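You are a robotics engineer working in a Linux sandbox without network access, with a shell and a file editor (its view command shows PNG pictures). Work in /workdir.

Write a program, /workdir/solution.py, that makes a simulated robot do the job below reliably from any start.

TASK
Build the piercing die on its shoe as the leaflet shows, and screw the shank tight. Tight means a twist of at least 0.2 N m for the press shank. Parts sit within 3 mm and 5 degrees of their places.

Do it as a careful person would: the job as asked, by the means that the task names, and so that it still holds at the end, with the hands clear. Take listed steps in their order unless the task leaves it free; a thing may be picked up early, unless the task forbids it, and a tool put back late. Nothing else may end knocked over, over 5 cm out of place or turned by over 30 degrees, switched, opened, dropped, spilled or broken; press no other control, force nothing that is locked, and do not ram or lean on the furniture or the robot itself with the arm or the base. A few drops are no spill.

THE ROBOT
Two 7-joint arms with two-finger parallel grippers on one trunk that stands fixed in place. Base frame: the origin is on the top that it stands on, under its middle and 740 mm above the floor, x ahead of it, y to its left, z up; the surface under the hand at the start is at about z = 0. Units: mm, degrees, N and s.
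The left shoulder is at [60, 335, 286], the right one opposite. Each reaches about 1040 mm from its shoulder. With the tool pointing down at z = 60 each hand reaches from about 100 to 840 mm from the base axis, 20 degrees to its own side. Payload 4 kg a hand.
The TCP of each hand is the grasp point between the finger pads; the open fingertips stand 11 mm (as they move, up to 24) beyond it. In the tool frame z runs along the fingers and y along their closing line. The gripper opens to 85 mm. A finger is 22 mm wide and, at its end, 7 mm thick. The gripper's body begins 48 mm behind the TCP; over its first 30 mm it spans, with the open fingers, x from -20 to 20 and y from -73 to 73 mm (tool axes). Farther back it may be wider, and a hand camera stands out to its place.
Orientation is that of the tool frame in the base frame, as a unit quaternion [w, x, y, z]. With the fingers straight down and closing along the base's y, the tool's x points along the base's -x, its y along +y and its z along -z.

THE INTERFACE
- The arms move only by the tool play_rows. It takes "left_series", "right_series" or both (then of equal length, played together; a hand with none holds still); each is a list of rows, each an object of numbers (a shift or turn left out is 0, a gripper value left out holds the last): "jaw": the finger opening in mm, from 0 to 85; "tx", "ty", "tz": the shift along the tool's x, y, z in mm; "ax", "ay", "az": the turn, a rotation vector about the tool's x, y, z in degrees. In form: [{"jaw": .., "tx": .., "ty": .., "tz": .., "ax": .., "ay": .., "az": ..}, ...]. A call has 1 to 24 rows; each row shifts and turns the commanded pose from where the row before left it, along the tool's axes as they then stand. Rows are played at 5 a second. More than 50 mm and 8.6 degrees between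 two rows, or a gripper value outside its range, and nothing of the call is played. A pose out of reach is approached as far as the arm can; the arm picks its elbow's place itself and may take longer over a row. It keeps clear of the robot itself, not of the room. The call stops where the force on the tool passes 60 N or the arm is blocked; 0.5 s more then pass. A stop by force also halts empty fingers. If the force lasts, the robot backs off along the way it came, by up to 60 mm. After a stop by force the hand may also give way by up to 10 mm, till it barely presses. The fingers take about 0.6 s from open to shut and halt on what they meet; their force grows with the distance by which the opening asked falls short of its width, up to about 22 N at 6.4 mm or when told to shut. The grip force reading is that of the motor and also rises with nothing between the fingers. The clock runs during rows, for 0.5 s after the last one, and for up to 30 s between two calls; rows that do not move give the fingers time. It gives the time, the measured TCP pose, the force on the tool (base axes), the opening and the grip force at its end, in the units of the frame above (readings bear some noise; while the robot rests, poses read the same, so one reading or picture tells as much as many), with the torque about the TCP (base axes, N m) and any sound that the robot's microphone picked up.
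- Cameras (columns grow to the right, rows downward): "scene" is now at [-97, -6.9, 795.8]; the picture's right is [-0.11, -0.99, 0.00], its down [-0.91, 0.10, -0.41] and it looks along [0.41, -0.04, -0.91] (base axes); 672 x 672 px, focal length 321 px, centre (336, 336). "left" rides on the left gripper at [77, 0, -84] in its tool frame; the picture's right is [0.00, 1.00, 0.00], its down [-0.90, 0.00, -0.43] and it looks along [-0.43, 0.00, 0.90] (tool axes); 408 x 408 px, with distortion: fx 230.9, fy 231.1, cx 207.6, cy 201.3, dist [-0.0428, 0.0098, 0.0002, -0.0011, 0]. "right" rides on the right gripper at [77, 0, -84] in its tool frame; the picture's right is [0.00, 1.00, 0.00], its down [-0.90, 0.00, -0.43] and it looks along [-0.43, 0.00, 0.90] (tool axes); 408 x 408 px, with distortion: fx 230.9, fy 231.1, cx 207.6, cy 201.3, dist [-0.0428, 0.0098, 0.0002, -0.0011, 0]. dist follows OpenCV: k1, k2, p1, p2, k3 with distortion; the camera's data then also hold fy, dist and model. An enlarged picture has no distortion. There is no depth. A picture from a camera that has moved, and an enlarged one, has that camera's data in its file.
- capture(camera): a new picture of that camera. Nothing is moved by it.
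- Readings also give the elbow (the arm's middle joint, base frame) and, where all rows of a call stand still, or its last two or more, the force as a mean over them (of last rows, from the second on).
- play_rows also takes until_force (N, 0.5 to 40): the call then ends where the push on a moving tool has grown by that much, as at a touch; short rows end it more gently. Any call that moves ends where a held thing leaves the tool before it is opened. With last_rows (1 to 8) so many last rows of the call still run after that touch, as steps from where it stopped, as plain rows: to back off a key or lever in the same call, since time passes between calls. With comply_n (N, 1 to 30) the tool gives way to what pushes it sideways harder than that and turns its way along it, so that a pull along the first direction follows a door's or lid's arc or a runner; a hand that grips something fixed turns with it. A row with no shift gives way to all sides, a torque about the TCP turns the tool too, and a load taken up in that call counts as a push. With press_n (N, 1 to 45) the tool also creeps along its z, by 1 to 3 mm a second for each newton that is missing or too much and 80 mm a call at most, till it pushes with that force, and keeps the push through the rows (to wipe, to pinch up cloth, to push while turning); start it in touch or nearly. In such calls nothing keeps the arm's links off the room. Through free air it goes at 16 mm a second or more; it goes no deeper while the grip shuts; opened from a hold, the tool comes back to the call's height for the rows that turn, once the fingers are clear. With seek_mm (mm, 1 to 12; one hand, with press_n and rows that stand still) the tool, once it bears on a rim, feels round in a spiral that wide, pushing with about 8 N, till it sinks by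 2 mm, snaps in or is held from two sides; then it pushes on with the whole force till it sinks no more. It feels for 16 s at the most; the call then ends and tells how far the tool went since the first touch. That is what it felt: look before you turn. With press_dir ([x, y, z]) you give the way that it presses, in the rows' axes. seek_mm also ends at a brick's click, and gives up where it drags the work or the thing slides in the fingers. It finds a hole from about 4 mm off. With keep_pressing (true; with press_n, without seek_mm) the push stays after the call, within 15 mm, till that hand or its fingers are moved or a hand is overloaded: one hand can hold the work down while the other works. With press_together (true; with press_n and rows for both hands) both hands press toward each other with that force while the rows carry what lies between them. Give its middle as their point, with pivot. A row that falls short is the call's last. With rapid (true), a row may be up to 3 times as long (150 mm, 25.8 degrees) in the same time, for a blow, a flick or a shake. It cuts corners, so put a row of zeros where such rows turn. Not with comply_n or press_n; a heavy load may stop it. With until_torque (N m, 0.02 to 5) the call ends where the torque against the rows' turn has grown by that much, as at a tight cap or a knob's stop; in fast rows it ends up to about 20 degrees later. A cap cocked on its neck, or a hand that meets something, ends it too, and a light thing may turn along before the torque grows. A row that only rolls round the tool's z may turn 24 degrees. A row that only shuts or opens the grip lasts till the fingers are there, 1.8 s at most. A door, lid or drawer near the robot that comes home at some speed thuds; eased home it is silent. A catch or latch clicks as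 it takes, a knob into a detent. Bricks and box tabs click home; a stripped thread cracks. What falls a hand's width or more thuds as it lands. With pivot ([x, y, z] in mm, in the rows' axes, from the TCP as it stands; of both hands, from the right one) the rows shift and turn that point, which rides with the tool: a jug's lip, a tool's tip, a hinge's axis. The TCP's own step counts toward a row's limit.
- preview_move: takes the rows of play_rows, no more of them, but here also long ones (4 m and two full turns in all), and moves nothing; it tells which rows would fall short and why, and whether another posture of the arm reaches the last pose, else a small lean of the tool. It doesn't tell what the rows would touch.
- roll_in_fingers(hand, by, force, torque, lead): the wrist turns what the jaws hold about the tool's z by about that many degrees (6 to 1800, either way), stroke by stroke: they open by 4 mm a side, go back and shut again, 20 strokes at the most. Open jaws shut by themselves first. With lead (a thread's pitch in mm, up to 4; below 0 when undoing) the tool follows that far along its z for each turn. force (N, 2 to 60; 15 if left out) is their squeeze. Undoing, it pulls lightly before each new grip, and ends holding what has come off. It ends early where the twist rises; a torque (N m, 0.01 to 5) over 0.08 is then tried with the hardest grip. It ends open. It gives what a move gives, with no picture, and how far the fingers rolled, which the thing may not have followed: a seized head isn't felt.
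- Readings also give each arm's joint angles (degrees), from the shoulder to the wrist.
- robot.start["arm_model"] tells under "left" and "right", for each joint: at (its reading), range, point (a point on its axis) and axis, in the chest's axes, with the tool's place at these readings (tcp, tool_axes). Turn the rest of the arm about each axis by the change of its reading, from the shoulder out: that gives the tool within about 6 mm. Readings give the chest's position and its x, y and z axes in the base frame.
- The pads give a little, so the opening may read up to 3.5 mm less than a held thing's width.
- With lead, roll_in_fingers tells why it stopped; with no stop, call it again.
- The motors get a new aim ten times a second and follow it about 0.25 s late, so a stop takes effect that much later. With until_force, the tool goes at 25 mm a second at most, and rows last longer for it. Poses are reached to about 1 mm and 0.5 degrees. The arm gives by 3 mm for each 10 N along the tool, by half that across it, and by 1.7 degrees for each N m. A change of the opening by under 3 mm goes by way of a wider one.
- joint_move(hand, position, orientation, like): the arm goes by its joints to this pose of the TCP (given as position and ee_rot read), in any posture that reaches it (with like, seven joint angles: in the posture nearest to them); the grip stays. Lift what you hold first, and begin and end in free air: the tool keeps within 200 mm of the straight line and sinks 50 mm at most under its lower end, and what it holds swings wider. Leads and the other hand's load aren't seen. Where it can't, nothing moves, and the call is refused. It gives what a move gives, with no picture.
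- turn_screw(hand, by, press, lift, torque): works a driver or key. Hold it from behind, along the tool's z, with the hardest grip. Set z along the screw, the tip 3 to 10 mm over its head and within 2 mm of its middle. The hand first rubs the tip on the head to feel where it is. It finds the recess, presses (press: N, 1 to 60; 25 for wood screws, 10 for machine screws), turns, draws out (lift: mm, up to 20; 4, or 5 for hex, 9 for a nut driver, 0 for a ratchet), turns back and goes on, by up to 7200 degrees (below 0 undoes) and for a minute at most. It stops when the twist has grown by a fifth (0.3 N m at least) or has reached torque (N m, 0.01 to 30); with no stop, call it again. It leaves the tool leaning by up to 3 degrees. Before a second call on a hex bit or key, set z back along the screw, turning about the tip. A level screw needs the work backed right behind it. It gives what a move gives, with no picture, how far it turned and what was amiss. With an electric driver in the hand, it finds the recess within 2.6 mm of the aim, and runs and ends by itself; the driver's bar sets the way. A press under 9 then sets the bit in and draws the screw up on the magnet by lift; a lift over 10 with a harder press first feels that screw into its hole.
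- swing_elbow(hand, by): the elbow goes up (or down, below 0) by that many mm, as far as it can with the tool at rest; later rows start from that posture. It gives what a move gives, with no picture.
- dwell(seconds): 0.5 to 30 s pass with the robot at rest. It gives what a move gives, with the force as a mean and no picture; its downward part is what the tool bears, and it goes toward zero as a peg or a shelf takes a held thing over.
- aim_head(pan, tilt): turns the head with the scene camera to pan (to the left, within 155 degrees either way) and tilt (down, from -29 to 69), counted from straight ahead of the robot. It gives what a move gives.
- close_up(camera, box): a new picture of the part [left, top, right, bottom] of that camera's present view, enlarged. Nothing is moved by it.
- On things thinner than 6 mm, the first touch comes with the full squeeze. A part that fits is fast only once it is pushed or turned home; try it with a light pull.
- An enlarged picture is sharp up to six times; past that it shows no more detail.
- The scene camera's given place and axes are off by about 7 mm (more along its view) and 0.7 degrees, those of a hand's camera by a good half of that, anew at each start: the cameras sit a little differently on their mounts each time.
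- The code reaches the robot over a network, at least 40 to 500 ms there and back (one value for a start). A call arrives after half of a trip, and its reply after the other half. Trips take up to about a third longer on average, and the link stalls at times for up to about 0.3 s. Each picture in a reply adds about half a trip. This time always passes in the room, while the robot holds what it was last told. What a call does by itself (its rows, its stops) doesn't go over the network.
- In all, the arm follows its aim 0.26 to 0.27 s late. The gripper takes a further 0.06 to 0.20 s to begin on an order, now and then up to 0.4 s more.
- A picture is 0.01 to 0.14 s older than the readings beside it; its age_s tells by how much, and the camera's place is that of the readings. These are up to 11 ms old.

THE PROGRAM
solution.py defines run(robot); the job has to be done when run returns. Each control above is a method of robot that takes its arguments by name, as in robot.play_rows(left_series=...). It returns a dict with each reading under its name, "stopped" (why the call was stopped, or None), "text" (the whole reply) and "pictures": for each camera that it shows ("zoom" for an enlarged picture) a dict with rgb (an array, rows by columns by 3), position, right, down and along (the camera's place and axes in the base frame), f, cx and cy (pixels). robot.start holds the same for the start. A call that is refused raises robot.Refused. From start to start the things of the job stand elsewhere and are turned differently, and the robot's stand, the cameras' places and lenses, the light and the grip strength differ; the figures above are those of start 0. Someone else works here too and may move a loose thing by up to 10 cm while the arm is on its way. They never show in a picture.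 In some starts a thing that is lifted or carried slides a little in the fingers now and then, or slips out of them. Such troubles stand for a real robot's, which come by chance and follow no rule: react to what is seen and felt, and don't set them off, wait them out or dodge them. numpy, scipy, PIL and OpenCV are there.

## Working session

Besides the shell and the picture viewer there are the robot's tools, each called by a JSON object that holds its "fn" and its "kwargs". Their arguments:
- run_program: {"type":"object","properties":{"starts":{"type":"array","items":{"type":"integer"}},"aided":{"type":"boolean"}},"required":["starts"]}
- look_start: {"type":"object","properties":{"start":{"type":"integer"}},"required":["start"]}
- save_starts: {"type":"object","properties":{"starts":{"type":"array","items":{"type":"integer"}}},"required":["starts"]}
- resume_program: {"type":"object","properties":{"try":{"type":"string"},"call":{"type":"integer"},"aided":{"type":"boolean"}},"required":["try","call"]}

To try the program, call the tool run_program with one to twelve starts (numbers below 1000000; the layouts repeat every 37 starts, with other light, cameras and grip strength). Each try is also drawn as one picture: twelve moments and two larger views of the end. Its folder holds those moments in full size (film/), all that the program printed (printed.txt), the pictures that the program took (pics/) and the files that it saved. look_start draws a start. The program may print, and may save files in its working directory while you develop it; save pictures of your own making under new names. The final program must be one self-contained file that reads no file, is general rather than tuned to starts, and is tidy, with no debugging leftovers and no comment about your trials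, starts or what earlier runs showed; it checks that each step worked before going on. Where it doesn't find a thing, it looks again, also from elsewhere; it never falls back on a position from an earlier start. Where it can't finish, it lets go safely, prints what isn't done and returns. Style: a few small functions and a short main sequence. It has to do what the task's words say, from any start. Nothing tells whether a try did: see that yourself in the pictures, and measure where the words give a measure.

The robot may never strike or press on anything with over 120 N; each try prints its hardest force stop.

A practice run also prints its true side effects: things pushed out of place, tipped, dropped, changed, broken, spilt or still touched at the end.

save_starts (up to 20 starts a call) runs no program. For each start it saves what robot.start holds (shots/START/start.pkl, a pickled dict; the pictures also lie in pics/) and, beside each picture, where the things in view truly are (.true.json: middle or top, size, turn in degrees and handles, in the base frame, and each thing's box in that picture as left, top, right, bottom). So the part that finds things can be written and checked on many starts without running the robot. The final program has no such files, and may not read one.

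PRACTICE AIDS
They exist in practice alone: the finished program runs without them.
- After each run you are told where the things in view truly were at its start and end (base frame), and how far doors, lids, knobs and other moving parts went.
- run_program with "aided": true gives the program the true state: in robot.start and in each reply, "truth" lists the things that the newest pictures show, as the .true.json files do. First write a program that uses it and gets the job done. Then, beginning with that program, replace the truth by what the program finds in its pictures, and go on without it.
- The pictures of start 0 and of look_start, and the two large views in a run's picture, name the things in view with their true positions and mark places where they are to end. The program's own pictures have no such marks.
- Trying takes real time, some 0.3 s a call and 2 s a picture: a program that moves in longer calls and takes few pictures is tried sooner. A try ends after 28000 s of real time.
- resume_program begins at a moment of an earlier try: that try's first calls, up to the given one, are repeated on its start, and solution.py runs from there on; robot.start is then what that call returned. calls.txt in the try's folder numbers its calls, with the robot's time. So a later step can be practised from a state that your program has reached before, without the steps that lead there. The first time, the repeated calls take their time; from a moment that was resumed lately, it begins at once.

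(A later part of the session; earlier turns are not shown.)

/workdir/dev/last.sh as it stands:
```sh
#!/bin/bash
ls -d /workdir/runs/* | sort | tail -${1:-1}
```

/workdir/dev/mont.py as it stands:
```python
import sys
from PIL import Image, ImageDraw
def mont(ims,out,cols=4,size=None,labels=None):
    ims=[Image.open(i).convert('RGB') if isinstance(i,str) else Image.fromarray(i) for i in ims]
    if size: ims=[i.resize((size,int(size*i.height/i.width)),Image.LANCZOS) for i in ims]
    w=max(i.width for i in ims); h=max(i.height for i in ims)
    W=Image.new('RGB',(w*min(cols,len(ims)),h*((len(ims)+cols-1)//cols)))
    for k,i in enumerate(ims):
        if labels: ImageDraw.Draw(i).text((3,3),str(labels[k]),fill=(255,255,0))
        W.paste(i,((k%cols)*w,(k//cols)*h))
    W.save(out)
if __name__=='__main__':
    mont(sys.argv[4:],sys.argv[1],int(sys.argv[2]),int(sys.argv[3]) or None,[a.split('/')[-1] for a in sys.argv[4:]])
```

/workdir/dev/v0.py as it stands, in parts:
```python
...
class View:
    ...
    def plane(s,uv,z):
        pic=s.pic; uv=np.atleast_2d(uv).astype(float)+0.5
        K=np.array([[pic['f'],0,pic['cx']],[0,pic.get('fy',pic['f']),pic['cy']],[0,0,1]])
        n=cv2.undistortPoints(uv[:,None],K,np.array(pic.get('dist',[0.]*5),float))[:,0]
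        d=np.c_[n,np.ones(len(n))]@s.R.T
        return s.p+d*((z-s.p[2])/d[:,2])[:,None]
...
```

{"fn": "run_program", "kwargs": {"starts": [0]}}

```text
start 0: the program ran to its end; ended at 62 s after 18 calls; force stops 0; side effects: none; picture: runs/008_start0/film.png
truly, at the start (base frame, mm): guide pillar middle [412.0, 313.0, 74.0], turned -72.0 degrees; die button middle [304.0, 107.0, 8.0], turned -121.0 degrees; die spring middle [330.0, 161.0, 25.0], turned -26.0 degrees; round punch middle [488.0, -128.0, 29.0], turned 9.0 degrees; guide pillar middle [426.0, 270.0, 74.0], turned -72.0 degrees; die button middle [116.0, 76.0, 8.0], turned -37.0 degrees; die spring middle [157.0, -34.0, 25.0], turned -67.0 degrees; round punch middle [241.0, 49.0, 29.0], turned -157.0 degrees; die block middle [284.0, 267.0, 8.0], turned 177.0 degrees; stripper bridge middle [272.0, -38.0, 7.0], turned -91.0 degrees; punch plate middle [119.0, -150.0, 8.0], turned -140.0 degrees; top plate middle [285.0, -321.0, 8.0], turned -106.0 degrees; press shank middle [458.0, -369.0, 34.0], turned -85.0 degrees; shank holder middle [475.0, -300.0, 17.0], turned -90.0 degrees; pillar holder middle [430.0, 256.0, 17.0], turned -72.0 degrees; leaflet middle [624.0, -40.0, 133.0], turned -90.0 degrees
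truly, at the end (base frame, mm): guide pillar middle [412.0, 313.0, 74.0], turned -72.0 degrees; die button middle [304.0, 107.0, 8.0], turned -121.0 degrees; die spring middle [330.0, 161.0, 25.0], turned -26.0 degrees; round punch middle [488.0, -128.0, 29.0], turned 9.0 degrees; guide pillar middle [426.0, 270.0, 74.0], turned -72.0 degrees; die button middle [116.0, 76.0, 8.0], turned -37.0 degrees; die spring middle [157.0, -34.0, 25.0], turned -67.0 degrees; round punch middle [241.0, 49.0, 29.0], turned -157.0 degrees; die block middle [284.0, 267.0, 8.0], turned 177.0 degrees; stripper bridge middle [272.0, -38.0, 7.0], turned -91.0 degrees; punch plate middle [119.0, -150.0, 8.0], turned -140.0 degrees; top plate middle [285.0, -321.0, 8.0], turned -106.0 degrees; press shank middle [458.0, -369.0, 34.0], turned -85.0 degrees; pillar holder middle [430.0, 256.0, 17.0], turned -72.0 degrees; leaflet middle [624.0, -40.0, 133.0], turned -90.0 degrees
refused it found no way there; nothing moved
refused it found no way there; nothing moved
-- play_rows {} real 1.8 clock 51.5 stopped None pics []
   open 29.4 grip 0.0 F [-0.1, -0.1, -0.1]
```

```bash
cd /workdir; python3 dev/mont.py /tmp/m.png 4 0 $(ls $(dev/last.sh)/pics/*.png | grep -v 000_)
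```

```text
(no output)
```

View /tmp/m.png

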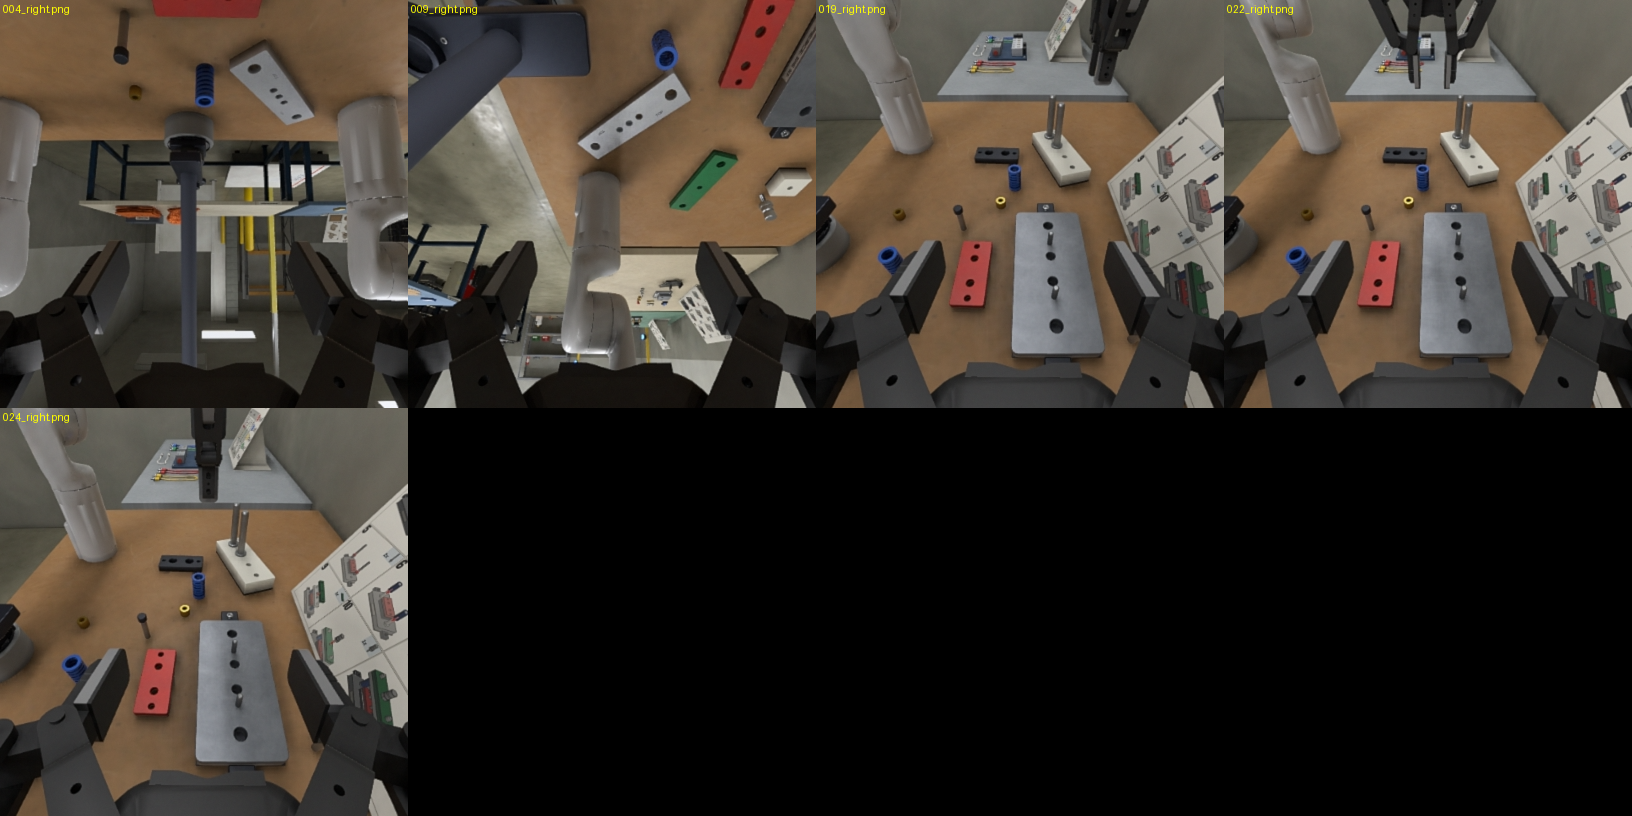

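```bash
cd /workdir; cat > /tmp/w.py <<'EOF'
import sys; sys.path.insert(0,'/workdir/dev')
from v0 import *
np.set_printoptions(suppress=True,precision=0,linewidth=200)
L=pickle.load(open('/workdir/runs/008_start0/log.pkl','rb'))
C=[View(r['pictures']['right']) for n,k,r in L if n=='capture']
L1=pickle.load(open('/workdir/shots/0/start.pkl','rb'))
import json
from PIL import Image
def fileview(p):
    d=json.load(open(p+'.json')); d['rgb']=np.array(Image.open(p+'.png').convert('RGB')); return View(d)
T=fileview('/workdir/runs/001_start0/pics/007_zoom')
def tri(vs):
    A=np.zeros((3,3));b=np.zeros(3)
    for v,uv in vs:
        d=v.plane(uv,-1000)[0]-v.p; d/=np.linalg.norm(d); M=np.eye(3)-np.outer(d,d); A+=M;b+=M@v.p
    return np.linalg.solve(A,b)
print(tri([(T,(316,503)),(C[1],(178,13))]),tri([(T,(364,501)),(C[1],(181,74))]),tri([(T,(343,575)),(C[1],(95,50))]))
def onplane(v,uv,ax,val):
    P=v.plane(uv,-1000); d=P-v.p; return v.p+d*((val-v.p[ax])/d[:,ax])[:,None]
print('pole',onplane(C[0],[(181,185),(196,185),(181,360),(196,360),(165,125),(212,125)],0,0))
print('pole2',onplane(C[1],[(0,160),(0,95),(80,30),(110,70)],1,0))
S=View(L1['pictures']['scene'])
print('pole3',onplane(S,[(310,470),(340,470),(280,660),(385,660)],0,-10))
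print('side',onplane(C[3],[(1643-1224,85),(1649-1224,85),(1415-1224,88),(1410-1224,86),(1420-1224,86),(1408-1224,55),(1404-1224,47),(1386-1224,30),(1372-1224,0),(1446-1224,86),(1456-1224,86),(1459-1224,55),(1466-1224,45),(1484-1224,25),(1497-1224,0)],1,100)[2:]-[350,100,250])
print('front',onplane(C[4],[(200,500-408),(217,500-408),(198,465-408),(220,465-408),(194,440-408),(224,440-408),(191,410-408),(225,410-408)],1,80)-[350,100,250])
EOF
python3 /tmp/w.py; python3 - <<'EOF'
from PIL import Image
import sys; sys.path.insert(0,'/workdir/dev')
import glob
fs=sorted(glob.glob('/workdir/runs/008_start0/film/*.png')); print([f.split('/')[-1] for f in fs], Image.open(fs[0]).size)
EOF
cat runs/008_start0/calls.txt | tr '\n' ';'
```

```text
[ 74.  27. 103.] [ 71. -22. 105.] [ -2.   5. 111.]
pole [[  0.  10. 129.]
 [  0. -20. 129.]
 [  0.   5. 447.]
 [  0. -22. 447.]
 [  0.  46.   2.]
 [  0. -52.   2.]]
pole2 [[-14.   0. 246.]
 [-49.   0. 181.]
 [-29.   0.  62.]
 [ 23.   0. 148.]]
pole3 [[  -10.   154. -1513.]
 [  -10.   -56. -2267.]
 [  -10.   -48.  1034.]
 [  -10.    10.  1018.]]
side [[-19.   0. -25.]
 [-25.   0. -22.]
 [-13.   0. -22.]
 [-26.   0.  12.]
 [-30.   0.  20.]
 [-48.   0.  36.]
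 [-59.   0.  62.]
 [ 20.   0. -22.]
 [ 32.   0. -22.]
 [ 33.   0.  12.]
 [ 40.   0.  23.]
 [ 58.   0.  41.]
 [ 68.   0.  62.]]
front [[ -7. -20. -22.]
 [ 13. -20. -22.]
 [ -9. -20.  15.]
 [ 15. -20.  15.]
 [-12. -20.  38.]
 [ 18. -20.  38.]
 [-14. -20.  62.]
 [ 18. -20.  62.]]
['00_0s.png', '01_12s.png', '02_12s.png', '03_19s.png', '04_27s.png', '05_35s.png', '06_35s.png', '07_50s.png', '08_57s.png', '09_62s.png', '10_62s.png', '11_62s.png'] (640, 400)
1 1.6 s joint_move;2 12.4 s joint_move;3 12.5 s capture;4 18.8 s joint_move;5 26.8 s joint_move;6 26.9 s capture;7 35.1 s joint_move;8 36.5 s joint_move;9 38.6 s joint_move;10 49.7 s joint_move;11 51.5 s play_rows;12 51.6 s capture;13 56.6 s joint_move;14 56.7 s capture;15 61.6 s joint_move;16 61.7 s capture;
```

View /workdir/runs/008_start0/film.png

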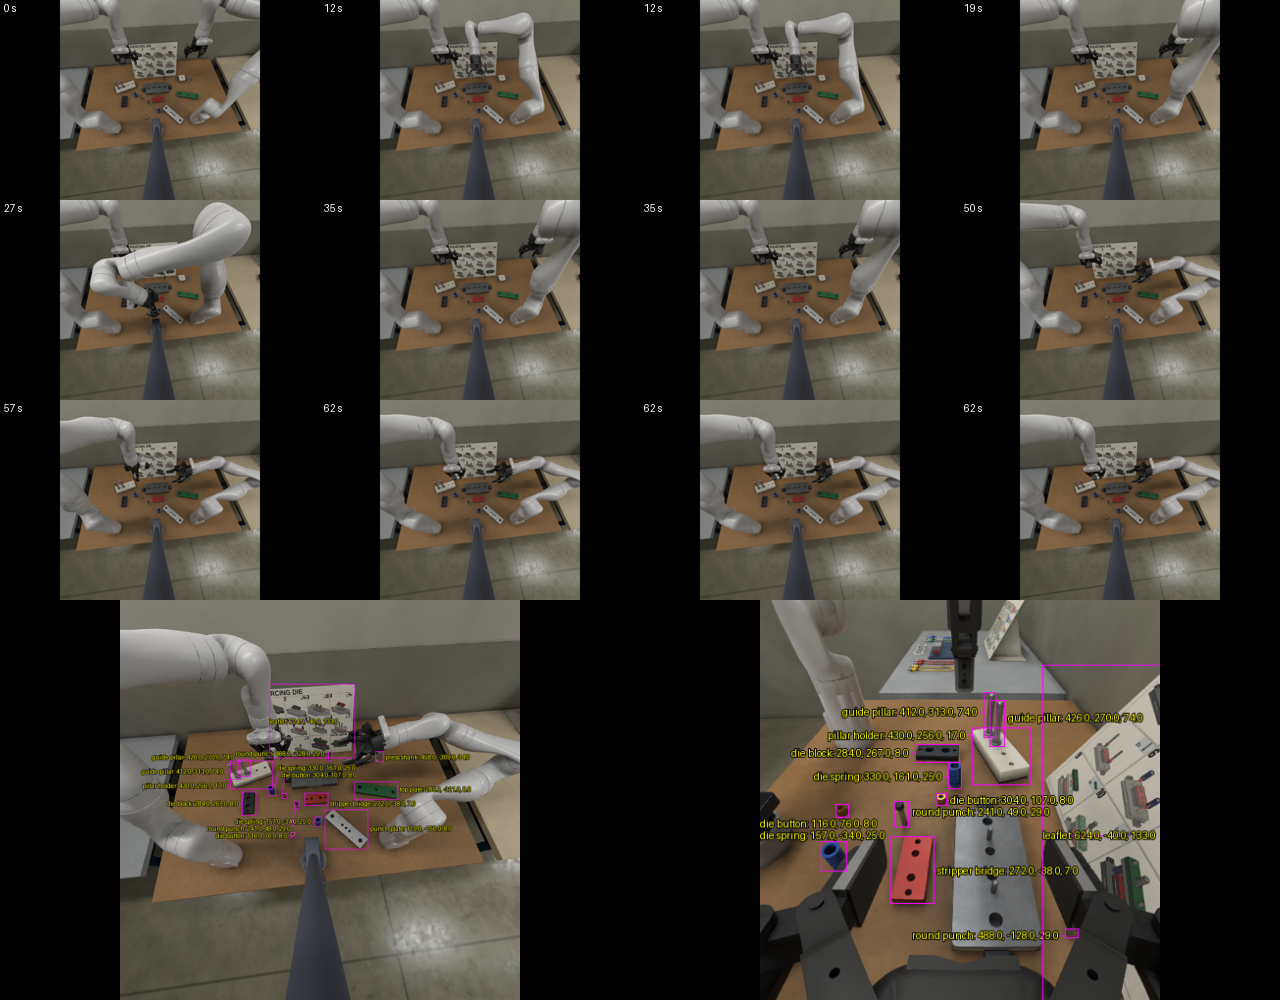

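```bash
cd /workdir
cat > solution.py <<'EOF'
import time
def run(robot):
    t=time.time()
    for i in range(4):
        robot.play_rows(left_series=[{'tz':-2},{'tz':2}]*12)
    robot.capture(camera='scene')
    open('t.txt','w').write('%.1f %.1f\n'%(t%10000,time.time()%10000))
EOF
```

```text
(no output)
```

{"fn": "run_program", "kwargs": {"starts": [0,1,2,3], "aided": true}}

```text
start 0: the program ran to its end; ended at 22 s after 5 calls; force stops 0; side effects: none; picture: runs/009_start0/film.png
truly, at the start (base frame, mm): guide pillar middle [412.0, 313.0, 74.0], turned -72.0 degrees; die button middle [304.0, 107.0, 8.0], turned -121.0 degrees; die spring middle [330.0, 161.0, 25.0], turned -26.0 degrees; round punch middle [488.0, -128.0, 29.0], turned 9.0 degrees; guide pillar middle [426.0, 270.0, 74.0], turned -72.0 degrees; die button middle [116.0, 76.0, 8.0], turned -37.0 degrees; die spring middle [157.0, -34.0, 25.0], turned -67.0 degrees; round punch middle [241.0, 49.0, 29.0], turned -157.0 degrees; die block middle [284.0, 267.0, 8.0], turned 177.0 degrees; stripper bridge middle [272.0, -38.0, 7.0], turned -91.0 degrees; punch plate middle [119.0, -150.0, 8.0], turned -140.0 degrees; top plate middle [285.0, -321.0, 8.0], turned -106.0 degrees; press shank middle [458.0, -369.0, 34.0], turned -85.0 degrees; shank holder middle [475.0, -300.0, 17.0], turned -90.0 degrees; pillar holder middle [430.0, 256.0, 17.0], turned -72.0 degrees; leaflet middle [624.0, -40.0, 133.0], turned -90.0 degrees
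truly, at the end (base frame, mm): guide pillar middle [412.0, 313.0, 74.0], turned -72.0 degrees; die button middle [304.0, 107.0, 8.0], turned -121.0 degrees; die spring middle [330.0, 161.0, 25.0], turned -26.0 degrees; round punch middle [488.0, -128.0, 29.0], turned 9.0 degrees; guide pillar middle [426.0, 270.0, 74.0], turned -72.0 degrees; die button middle [116.0, 76.0, 8.0], turned -37.0 degrees; die spring middle [157.0, -34.0, 25.0], turned -67.0 degrees; round punch middle [241.0, 49.0, 29.0], turned -157.0 degrees; die block middle [284.0, 267.0, 8.0], turned 177.0 degrees; stripper bridge middle [272.0, -38.0, 7.0], turned -91.0 degrees; punch plate middle [119.0, -150.0, 8.0], turned -140.0 degrees; top plate middle [285.0, -321.0, 8.0], turned -106.0 degrees; press shank middle [458.0, -369.0, 34.0], turned -85.0 degrees; shank holder middle [475.0, -300.0, 17.0], turned -90.0 degrees; pillar holder middle [430.0, 256.0, 17.0], turned -72.0 degrees; leaflet middle [624.0, -40.0, 133.0], turned -90.0 degrees

start 1: the program ran to its end; ended at 23 s after 5 calls; force stops 0; side effects: none; picture: runs/009_start1/film.png
truly, at the start (base frame, mm): guide pillar middle [413.0, 414.0, 74.0], turned -109.0 degrees; die button middle [222.0, 25.0, 8.0], turned 92.0 degrees; die spring middle [258.0, -149.0, 25.0], turned -28.0 degrees; round punch middle [308.0, 64.0, 29.0], turned -155.0 degrees; guide pillar middle [399.0, 371.0, 74.0], turned -109.0 degrees; die button middle [487.0, 57.0, 8.0], turned -163.0 degrees; die spring middle [241.0, 137.0, 25.0], turned -32.0 degrees; round punch middle [360.0, 168.0, 29.0], turned -161.0 degrees; die block middle [163.0, 219.0, 8.0], turned -93.0 degrees; stripper bridge middle [646.0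, 355.0, 7.0], turned -93.0 degrees; punch plate middle [203.0, -284.0, 8.0], turned -62.0 degrees; top plate middle [334.0, -251.0, 8.0], turned -83.0 degrees; press shank middle [230.0, -94.0, 34.0], turned -3.0 degrees; leaflet middle [616.0, 47.0, 133.0], turned -91.0 degrees; pillar holder middle [394.0, 357.0, 17.0], turned -109.0 degrees; shank holder middle [475.0, -250.0, 17.0], turned -90.0 degrees
truly, at the end (base frame, mm): guide pillar middle [413.0, 414.0, 74.0], turned -109.0 degrees; die button middle [222.0, 25.0, 8.0], turned 92.0 degrees; die spring middle [258.0, -149.0, 25.0], turned -28.0 degrees; round punch middle [308.0, 64.0, 29.0], turned -155.0 degrees; guide pillar middle [399.0, 371.0, 74.0], turned -109.0 degrees; die button middle [487.0, 57.0, 8.0], turned -163.0 degrees; die spring middle [241.0, 137.0, 25.0], turned -32.0 degrees; round punch middle [360.0, 168.0, 29.0], turned -161.0 degrees; die block middle [163.0, 219.0, 8.0], turned -93.0 degrees; stripper bridge middle [646.0, 355.0, 7.0], turned -93.0 degrees; punch plate middle [203.0, -284.0, 8.0], turned -62.0 degrees; top plate middle [334.0, -251.0, 8.0], turned -83.0 degrees; press shank middle [230.0, -94.0, 34.0], turned -3.0 degrees; leaflet middle [616.0, 47.0, 133.0], turned -91.0 degrees; pillar holder middle [394.0, 357.0, 17.0], turned -109.0 degrees; shank holder middle [475.0, -250.0, 17.0], turned -90.0 degrees

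start 2: the program ran to its end; ended at 23 s after 5 calls; force stops 0; side effects: none; picture: runs/009_start2/film.png
truly, at the start (base frame, mm): guide pillar middle [480.0, 406.0, 74.0], turned -100.0 degrees; die button middle [310.0, -106.0, 8.0], turned 67.0 degrees; die spring middle [459.0, -97.0, 25.0], turned -12.0 degrees; round punch middle [240.0, 127.0, 29.0], turned 65.0 degrees; guide pillar middle [473.0, 361.0, 74.0], turned -100.0 degrees; die button middle [187.0, 287.0, 8.0], turned -147.0 degrees; die spring middle [221.0, -79.0, 25.0], turned -84.0 degrees; round punch middle [226.0, 324.0, 29.0], turned 163.0 degrees; die block middle [288.0, 219.0, 8.0], turned -39.0 degrees; stripper bridge middle [243.0, 1.0, 7.0], turned 13.0 degrees; punch plate middle [217.0, -340.0, 8.0], turned -119.0 degrees; top plate middle [345.0, -300.0, 8.0], turned 92.0 degrees; press shank middle [452.0, 29.0, 34.0], turned -108.0 degrees; leaflet middle [610.0, 22.0, 133.0], turned -88.0 degrees; shank holder middle [475.0, -250.0, 17.0], turned -90.0 degrees; pillar holder middle [470.0, 347.0, 17.0], turned -100.0 degrees
truly, at the end (base frame, mm): guide pillar middle [480.0, 406.0, 74.0], turned -100.0 degrees; die button middle [310.0, -106.0, 8.0], turned 67.0 degrees; die spring middle [459.0, -97.0, 25.0], turned -12.0 degrees; round punch middle [240.0, 127.0, 29.0], turned 65.0 degrees; guide pillar middle [473.0, 361.0, 74.0], turned -100.0 degrees; die button middle [187.0, 287.0, 8.0], turned -147.0 degrees; die spring middle [221.0, -79.0, 25.0], turned -84.0 degrees; round punch middle [226.0, 324.0, 29.0], turned 163.0 degrees; die block middle [288.0, 219.0, 8.0], turned -39.0 degrees; stripper bridge middle [243.0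, 1.0, 7.0], turned 13.0 degrees; punch plate middle [217.0, -340.0, 8.0], turned -119.0 degrees; top plate middle [345.0, -300.0, 8.0], turned 92.0 degrees; press shank middle [452.0, 29.0, 34.0], turned -108.0 degrees; leaflet middle [610.0, 22.0, 133.0], turned -88.0 degrees; shank holder middle [475.0, -250.0, 17.0], turned -90.0 degrees; pillar holder middle [470.0, 347.0, 17.0], turned -100.0 degrees

start 3: the program ran to its end; ended at 23 s after 5 calls; force stops 0; side effects: none; picture: runs/009_start3/film.png
truly, at the start (base frame, mm): guide pillar middle [487.0, 342.0, 74.0], turned -81.0 degrees; die button middle [348.0, 139.0, 8.0], turned 30.0 degrees; die spring middle [465.0, 82.0, 25.0], turned 46.0 degrees; round punch middle [476.0, 5.0, 29.0], turned 102.0 degrees; guide pillar middle [494.0, 297.0, 74.0], turned -81.0 degrees; die button middle [268.0, -43.0, 8.0], turned -58.0 degrees; die spring middle [220.0, 116.0, 25.0], turned -62.0 degrees; round punch middle [414.0, 207.0, 29.0], turned -82.0 degrees; die block middle [244.0, 44.0, 8.0], turned -176.0 degrees; stripper bridge middle [221.0, 203.0, 7.0], turned -148.0 degrees; punch plate middle [320.0, -340.0, 8.0], turned 34.0 degrees; top plate middle [217.0, -131.0, 8.0], turned -1.0 degrees; press shank middle [424.0, -163.0, 34.0], turned -162.0 degrees; pillar holder middle [496.0, 282.0, 17.0], turned -81.0 degrees; leaflet middle [620.0, -40.0, 133.0], turned -92.0 degrees; shank holder middle [475.0, -300.0, 17.0], turned -90.0 degrees
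truly, at the end (base frame, mm): guide pillar middle [487.0, 342.0, 74.0], turned -81.0 degrees; die button middle [348.0, 139.0, 8.0], turned 30.0 degrees; die spring middle [465.0, 82.0, 25.0], turned 46.0 degrees; round punch middle [476.0, 5.0, 29.0], turned 102.0 degrees; guide pillar middle [494.0, 297.0, 74.0], turned -81.0 degrees; die button middle [268.0, -43.0, 8.0], turned -58.0 degrees; die spring middle [220.0, 116.0, 25.0], turned -62.0 degrees; round punch middle [414.0, 207.0, 29.0], turned -82.0 degrees; die block middle [244.0, 44.0, 8.0], turned -176.0 degrees; stripper bridge middle [221.0, 203.0, 7.0], turned -148.0 degrees; punch plate middle [320.0, -340.0, 8.0], turned 34.0 degrees; top plate middle [217.0, -131.0, 8.0], turned -1.0 degrees; press shank middle [424.0, -163.0, 34.0], turned -162.0 degrees; pillar holder middle [496.0, 282.0, 17.0], turned -81.0 degrees; leaflet middle [620.0, -40.0, 133.0], turned -92.0 degrees; shank holder middle [475.0, -300.0, 17.0], turned -90.0 degrees
```

```bash
cd /workdir; for d in $(dev/last.sh 4); do cat $d/t.txt; done
```

```text
557.6 576.3
556.6 575.9
557.5 578.4
558.5 577.9
```

```bash
cd /workdir
cat > dev/p1_model.py <<'EOF'
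"""Build the piercing die on its shoe and screw the press shank tight.

The head camera maps the bench, and the hand cameras are calibrated on the shoe. Each part is
then measured from close by, gripped, measured again in the fingers and eased into its seat.
Poses are 4 x 4 matrices in the base frame; lengths are in mm and angles in degrees.
"""
from dataclasses import dataclass

import cv2
import numpy as np
from scipy import ndimage
from scipy.optimize import least_squares
from scipy.spatial.transform import Rotation


class Trouble(Exception):
    """A step did not work."""


# ---------------------------------------------------------------- poses

def shift(x=0.0, y=0.0, z=0.0):
    pose = np.eye(4)
    pose[:3, 3] = x, y, z
    return pose


def turn(x=0.0, y=0.0, z=0.0):
    pose = np.eye(4)
    pose[:3, :3] = Rotation.from_rotvec([x, y, z], degrees=True).as_matrix()
    return pose


def nudge(six):
    return shift(*six[:3]) @ turn(*six[3:6])


def apply(pose, points):
    """Points carried by a pose, or by each pose of a stack."""
    return points @ np.swapaxes(pose[..., :3, :3], -1, -2) + pose[..., None, :3, 3]


def rotvec(pose):
    return Rotation.from_matrix(pose[:3, :3]).as_rotvec(degrees=True)


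def apart(a, b):
    return np.linalg.norm(a[:3, 3] - b[:3, 3])


inv = np.linalg.inv
DOWN = turn(y=180)


# ---------------------------------------------------------------- the things of the job

@dataclass(eq=False)
class Kind:
    """A shape that stands on its origin, z up. Its sections are (bottom, top, radius) if it is
    round, else (bottom, top, length, width); rings are the circles (x, z, radius) that show."""
    name: str
    colour: str
    sections: tuple
    rings: tuple = ()
    grip: float = 0.0       # height of the middle of the grip
    pinch: float = 0.0      # how far the fingertips reach below that
    width: float = 0.0      # opening of the jaws on it
    lean: float = 50.0      # most that the tool may lean when it seats the part

    @property
    def round(self):
        return len(self.sections[0]) == 3

    @property
    def height(self):
        return self.sections[-1][1]


def bores(z, *pairs):
    return tuple({(side * x, z, r) for x, r in pairs for side in (1, -1)})


SHOE = Kind("shoe", "grey", ((0, 25, 216, 109),), bores(25, (78, 8.85), (20, 7.2)))
LEAFLET = Kind("leaflet", "light", ((0, 1, 420, 297),))
RACK = Kind("pillar holder", "light", ((0, 33, 180, 70),))
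CUP = Kind("shank holder", "light", ((0, 33, 60, 60),), bores(33, (0, 5.5)))
BLOCK = Kind("die block", "dark", ((0, 16, 104, 48),), bores(16, (20, 10.65), (42, 4.85)), 9.5, 6.5, 48)
STRIPPER = Kind("stripper bridge", "red", ((0, 14, 104, 48),), bores(14, (20, 6.25), (42, 4.85)), 9, 6, 48)
PUNCH_PLATE = Kind("punch plate", "light", ((0, 16, 196, 54),),
                   bores(16, (78, 8.85), (20, 5.78), (0, 5.78)), 9.5, 6.5, 54)
TOP_PLATE = Kind("top plate", "green", ((0, 16, 196, 54),), bores(16, (78, 8.85), (0, 6.15)), 9.5, 6.5, 54)
BUTTON = Kind("die button", "brass", ((0, 16, 10),), ((0, 16, 9), (0, 16, 5.33), (0, 1, 10)), 12, 4.5, 20, 10)
PILLAR = Kind("guide pillar", "grey", ((0, 20, 8), (20, 25, 13.5), (25, 122, 8)),
              ((0, 122, 5.35), (0, 25, 13.3), (0, 20, 13.5), (0, 25, 8)), 110, 12, 16)
SPRING = Kind("die spring", "blue", ((0, 50, 13),), ((0, 50, 13), (0, 50, 8.75), (0, 0, 13)), 39, 11, 27)
PUNCH = Kind("round punch", "dark", ((0, 47, 4.9), (47, 57, 7.4)),
             ((0, 56.2, 7.4), (0, 47, 7.4), (0, 0.5, 4.8)), 52, 5, 15)
SHANK = Kind("press shank", "grey", ((0, 26, 4.7), (26, 38, 14.5), (38, 68, 12.4)),
             ((0, 68, 11.4), (0, 51.5, 12.4), (0, 1, 4.4)), 58, 10, 25)

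LEAFLET_LEAN = 63.2         # slope of the leaflet's face
WALL = 335                  # the bench ends at a wall this far behind the shoe's middle


@dataclass(eq=False)
class Thing:
    kind: Kind
    pose: np.ndarray
    seated: bool = False


def solid(pose, bottom, top, *size):
    """An upright box or cylinder: its frame, its half sizes and its radius."""
    half = (0, 0, size[0]) if len(size) == 1 else (size[0] / 2, size[1] / 2, 0)
    return pose @ shift(z=(bottom + top) / 2), np.array([*half[:2], (top - bottom) / 2]), half[2]


def solids_of(thing):
    pose = thing.pose
    solids = [solid(pose, *section) for section in thing.kind.sections]
    if thing.kind is SHOE:
        solids += [solid(pose @ shift(x), 25, 54, 4) for x in (42, -42)]
        solids.append(solid(pose, 0, 24, 280, 30))
    if thing.kind is LEAFLET:
        solids.append(solid(pose @ shift(y=-45), -90, 0, 420, 200))
    return solids


def distance(points, solids):
    """Signed distance from each point to the nearest of the solids."""
    nearest = np.full(points.shape[:-1], 1e4)
    for frame, half, radius in solids:
        over = np.abs((points - frame[:3, 3]) @ frame[:3, :3]) - half
        x, y, z = over[..., 0], over[..., 1], over[..., 2]
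        side = np.hypot(x.clip(0), y.clip(0)) + np.maximum(x, y).clip(max=0) - radius
        nearest = np.minimum(nearest, np.hypot(side.clip(0), z.clip(0)) + np.maximum(side, z).clip(max=0))
    return nearest


def clearance(poses, balls, solids):
    """Least gap to the solids of balls (x, y, z, radius) that ride on each of the poses."""
    return (distance(apply(poses, balls[:, :3]), solids) - balls[:, 3]).min(-1)


def balls_of(kind, pose):
    """Balls that stand for a part at a pose."""
    balls = []
    for bottom, top, *size in kind.sections:
        if kind.round:
            balls += [(0, 0, z, size[0]) for z in np.linspace(bottom + 4, top - 4, int((top - bottom) / 15) + 2)]
        else:
            balls += [(x, y, top / 2, 9) for x in np.linspace(-1, 1, 11) * (size[0] / 2 - 7)
                      for y in np.linspace(-1, 1, 3) * (size[1] / 2 - 7)]
    balls = np.array(balls, float)
    return np.c_[apply(pose, balls[:, :3]), balls[:, 3]]


# ---------------------------------------------------------------- the robot's own shape and joints

UPPER_ARM, FOREARM, WRIST = 420.8, 314.3, 309.5
LIMITS = np.array([165, 115, 165, 139, 165, 110, 160])
SWIVELS = (0, 20, -20, 45, -45)
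TRUNK = [solid(shift(), 0, 45, 52), solid(shift(5), 0, 115, 140, 54), solid(shift(-10), 0, 900, 24),
         solid(shift(-70), 730, 900, 160, 130)]
BENCH = [solid(shift(), -200, 0, 5000, 5000)]


def fingertip(jaw):
    """How far the fingertips stand beyond the TCP."""
    return float(np.interp(jaw, [0, 25, 40, 54, 70, 85], [24, 23.9, 22.7, 20.4, 16.3, 10.8]))


def gripper_balls(jaw):
    tip, gap = fingertip(jaw), jaw / 2
    half = [(x, y, tip - back, 0) for x in (-11, 0, 11) for back in (0, 12, 24)
            for y in (gap, gap + 8 + back / 6)]
    half += [(x, gap + 11, tip - 42, 12) for x in (-4, 4)]
    half += [(0, gap / 2 + 30, tip / 2 - 50, 17), (0, gap / 4 + 43, -65, 18), (0, 22, -68, 21), (55, 28, -160, 28)]
    middle = [(0, 0, -100, 42), (77, 0, -98, 24), (50, 0, -125, 24)]
    middle += [(0, 0, z, 47) for z in (-145, -200, -255, -310)]
    return np.array(half + [(x, -y, z, r) for x, y, z, r in half] + middle, float)


def finger_solids(tool, jaw):
    """What hides the hand camera's view."""
    tip, gap = fingertip(jaw), jaw / 2
    solids = [solid(tool, -140, -50, 50, 150)]
    for side in (1, -1):
        solids.append(solid(tool @ shift(y=side * (gap + 5)), tip - 40, tip + 1, 24, 12))
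        solids.append(solid(tool @ shift(y=side * (gap + 24)), -60, tip - 33, 40, 50))
    return solids


def spin(order, angles):
    return Rotation.from_euler(order, angles, degrees=True).as_matrix()


def forward(shoulder, joints):
    """Tool poses, and points along the arm, for rows of joint angles."""
    upper = spin("ZY", joints[:, :2])
    fore = upper @ spin("ZY", joints[:, 2:4])
    tools = np.tile(np.eye(4), (len(joints), 1, 1))
    tools[:, :3, :3] = fore @ spin("ZYZ", joints[:, 4:]) * [-1, -1, 1]
    elbow = shoulder + UPPER_ARM * upper[:, :, 2]
    wrist = elbow + FOREARM * fore[:, :, 2]
    tools[:, :3, 3] = wrist + WRIST * tools[:, :3, 2]
    links = [shoulder + t * (elbow - shoulder) for t in np.linspace(0.3, 1, 6)]
    links += [elbow + t * (wrist - elbow) for t in np.linspace(0.2, 1, 5)]
    return tools, np.stack(links, 1)


def inverse(shoulder, tools, swivel):
    """Joint angles for tool poses with the third joint at swivel, and whether they are usable."""
    reach = tools[:, :3, 3] - WRIST * tools[:, :3, 2] - shoulder
    span, level = np.linalg.norm(reach, axis=1), np.hypot(reach[:, 0], reach[:, 1])
    bend = np.arccos(((span ** 2 - UPPER_ARM ** 2 - FOREARM ** 2) / (2 * UPPER_ARM * FOREARM)).clip(-1, 1))
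    out = FOREARM * np.sin(bend)
    aside = np.arcsin((out * np.sin(np.radians(swivel)) / level).clip(-1, 1))
    pitch = (np.arctan2(level * np.cos(aside), reach[:, 2])
             - np.arctan2(out * np.cos(np.radians(swivel)), UPPER_ARM + FOREARM * np.cos(bend)))
    arm = np.degrees(np.c_[np.arctan2(reach[:, 1], reach[:, 0]) - aside, pitch, 0 * bend + np.radians(swivel), bend])
    rest = np.swapaxes(spin("ZY", arm[:, :2]) @ spin("ZY", arm[:, 2:]), 1, 2) @ tools[:, :3, :3] * [-1, -1, 1]
    flip = np.where(rest[:, 0, 2] < 0, -1, 1)
    joints = np.c_[arm, np.degrees(np.c_[np.arctan2(flip * rest[:, 1, 2], flip * rest[:, 0, 2]),
                                         flip * np.arccos(rest[:, 2, 2].clip(-1, 1)),
                                         np.arctan2(flip * rest[:, 2, 1], -flip * rest[:, 2, 0])])]
    return joints, (np.abs(joints) < LIMITS).all(1) & (joints[:, 3] > 20) & (np.abs(aside) < 1.1)
EOF
cat > /tmp/k.py <<'EOF'
exec(open('/workdir/dev/p1_model.py').read())
import pickle
np.set_printoptions(suppress=True,precision=1,linewidth=200)
SG={'left':np.array([-1,1,1,1,1,1,1]),'right':np.array([1,1,-1,1,-1,1,-1])}
for s in (0,1,2,11,16):
    d=pickle.load(open(f'/workdir/shots/{s}/start.pkl','rb'))
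    for h,y in(('left',332),('right',-332)):
        q=np.array(d[h+'_joint angles'])*SG[h]; S=np.array([60,y,286.])
        T,l=forward(S,q[None]); print(T[0,:3,3]-d[h+'_position'],rotvec(T[0]@inv(DOWN)),l[0,5]-d[h+'_elbow'],q,inverse(S,T,q[2]))
EOF
python3 /tmp/k.py
```

```text
[ 7.1  0.8 -2.7] [-0.  0. -0.] [ 4.8 -4.6 -1.2] [  0.6  19.2 -36.1  88.9  11.5  75.7 143.2] (array([[  0.6,  19.2, -36.1,  88.9,  11.5,  75.7, 143.2]]), array([ True]))
[15.9 -1.8 -7.5] [ 0.1 -0.1 -0. ] [ 9.7  0.9 -5. ] [ -48.7   37.5   89.7   92.   -37.5   88.1 -137.7] (array([[ -48.7,   37.5,   89.7,   92. ,  -37.5,   88.1, -137.7]]), array([ True]))
[-6.7  0.2  3.1] [-0. -0.  0.] [-3.6 -4.3 -0.6] [   6.    22.4   34.7   79.5  -12.7   82.  -139.6] (array([[   6. ,   22.4,   34.7,   79.5,  -12.7,   82. , -139.6]]), array([ True]))
[ 2.2 -2.  -0.1] [-0.1 -0.2 -0. ] [-2.6  2.6 -1.8] [  37.3   17.8    8.1   86.2   -2.7   76.1 -134.3] (array([[  37.3,   17.8,    8.1,   86.2,   -2.7,   76.1, -134.3]]), array([ True]))
[-0.5 14.5 -8.5] [-0.  -0.   0.1] [-5.1  7.8 -2.3] [-131.6  -43.7   75.5   86.2   43.3  102.7  130.4] (array([[ -53. ,   23.5,   75.5,   86.2,  -22.8,   87.7, -157.9]]), array([ True]))
[ 5.3 -0.9 -2. ] [-0.  -0.   0.1] [-1.1  4.8  3. ] [  14.4   24.7   26.6   82.7  -11.2   75.2 -138.3] (array([[  14.4,   24.7,   26.6,   82.7,  -11.2,   75.2, -138.3]]), array([ True]))
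[ 3.8 12.8  8.5] [-0.1 -0.1 -0.1] [4.9 6.9 4.4] [ 108.8  -43.5  -69.8   99.2  -40.7   96.8 -140. ] (array([[ 46.1,  11.2, -69.8,  99.2,  10.8,  77. , 154.4]]), array([ True]))
[ 5.  -0.6 -2.1] [-0.   0.1 -0. ] [1.9 4.5 1.5] [  12.3   21.3   26.2   79.7   -9.3   81.2 -141.6] (array([[  12.3,   21.3,   26.2,   79.7,   -9.3,   81.2, -141.6]]), array([ True]))
[ 7.8 -0.1 -2.3] [ 0.  -0.1  0. ] [ 3.2 -5.3 -1.9] [ -0.3  22.5 -40.5  85.5  14.8  77.4 138.1] (array([[ -0.3,  22.5, -40.5,  85.5,  14.8,  77.4, 138.1]]), array([ True]))
[-9.7 -3.1  5.9] [-0.  0. -0.] [-8.2  1.7  3.5] [ 26.5  33.2 -51.7  80.9  26.   78.3 154.2] (array([[ 26.5,  33.2, -51.7,  80.9,  26. ,  78.3, 154.2]]), array([ True]))
```

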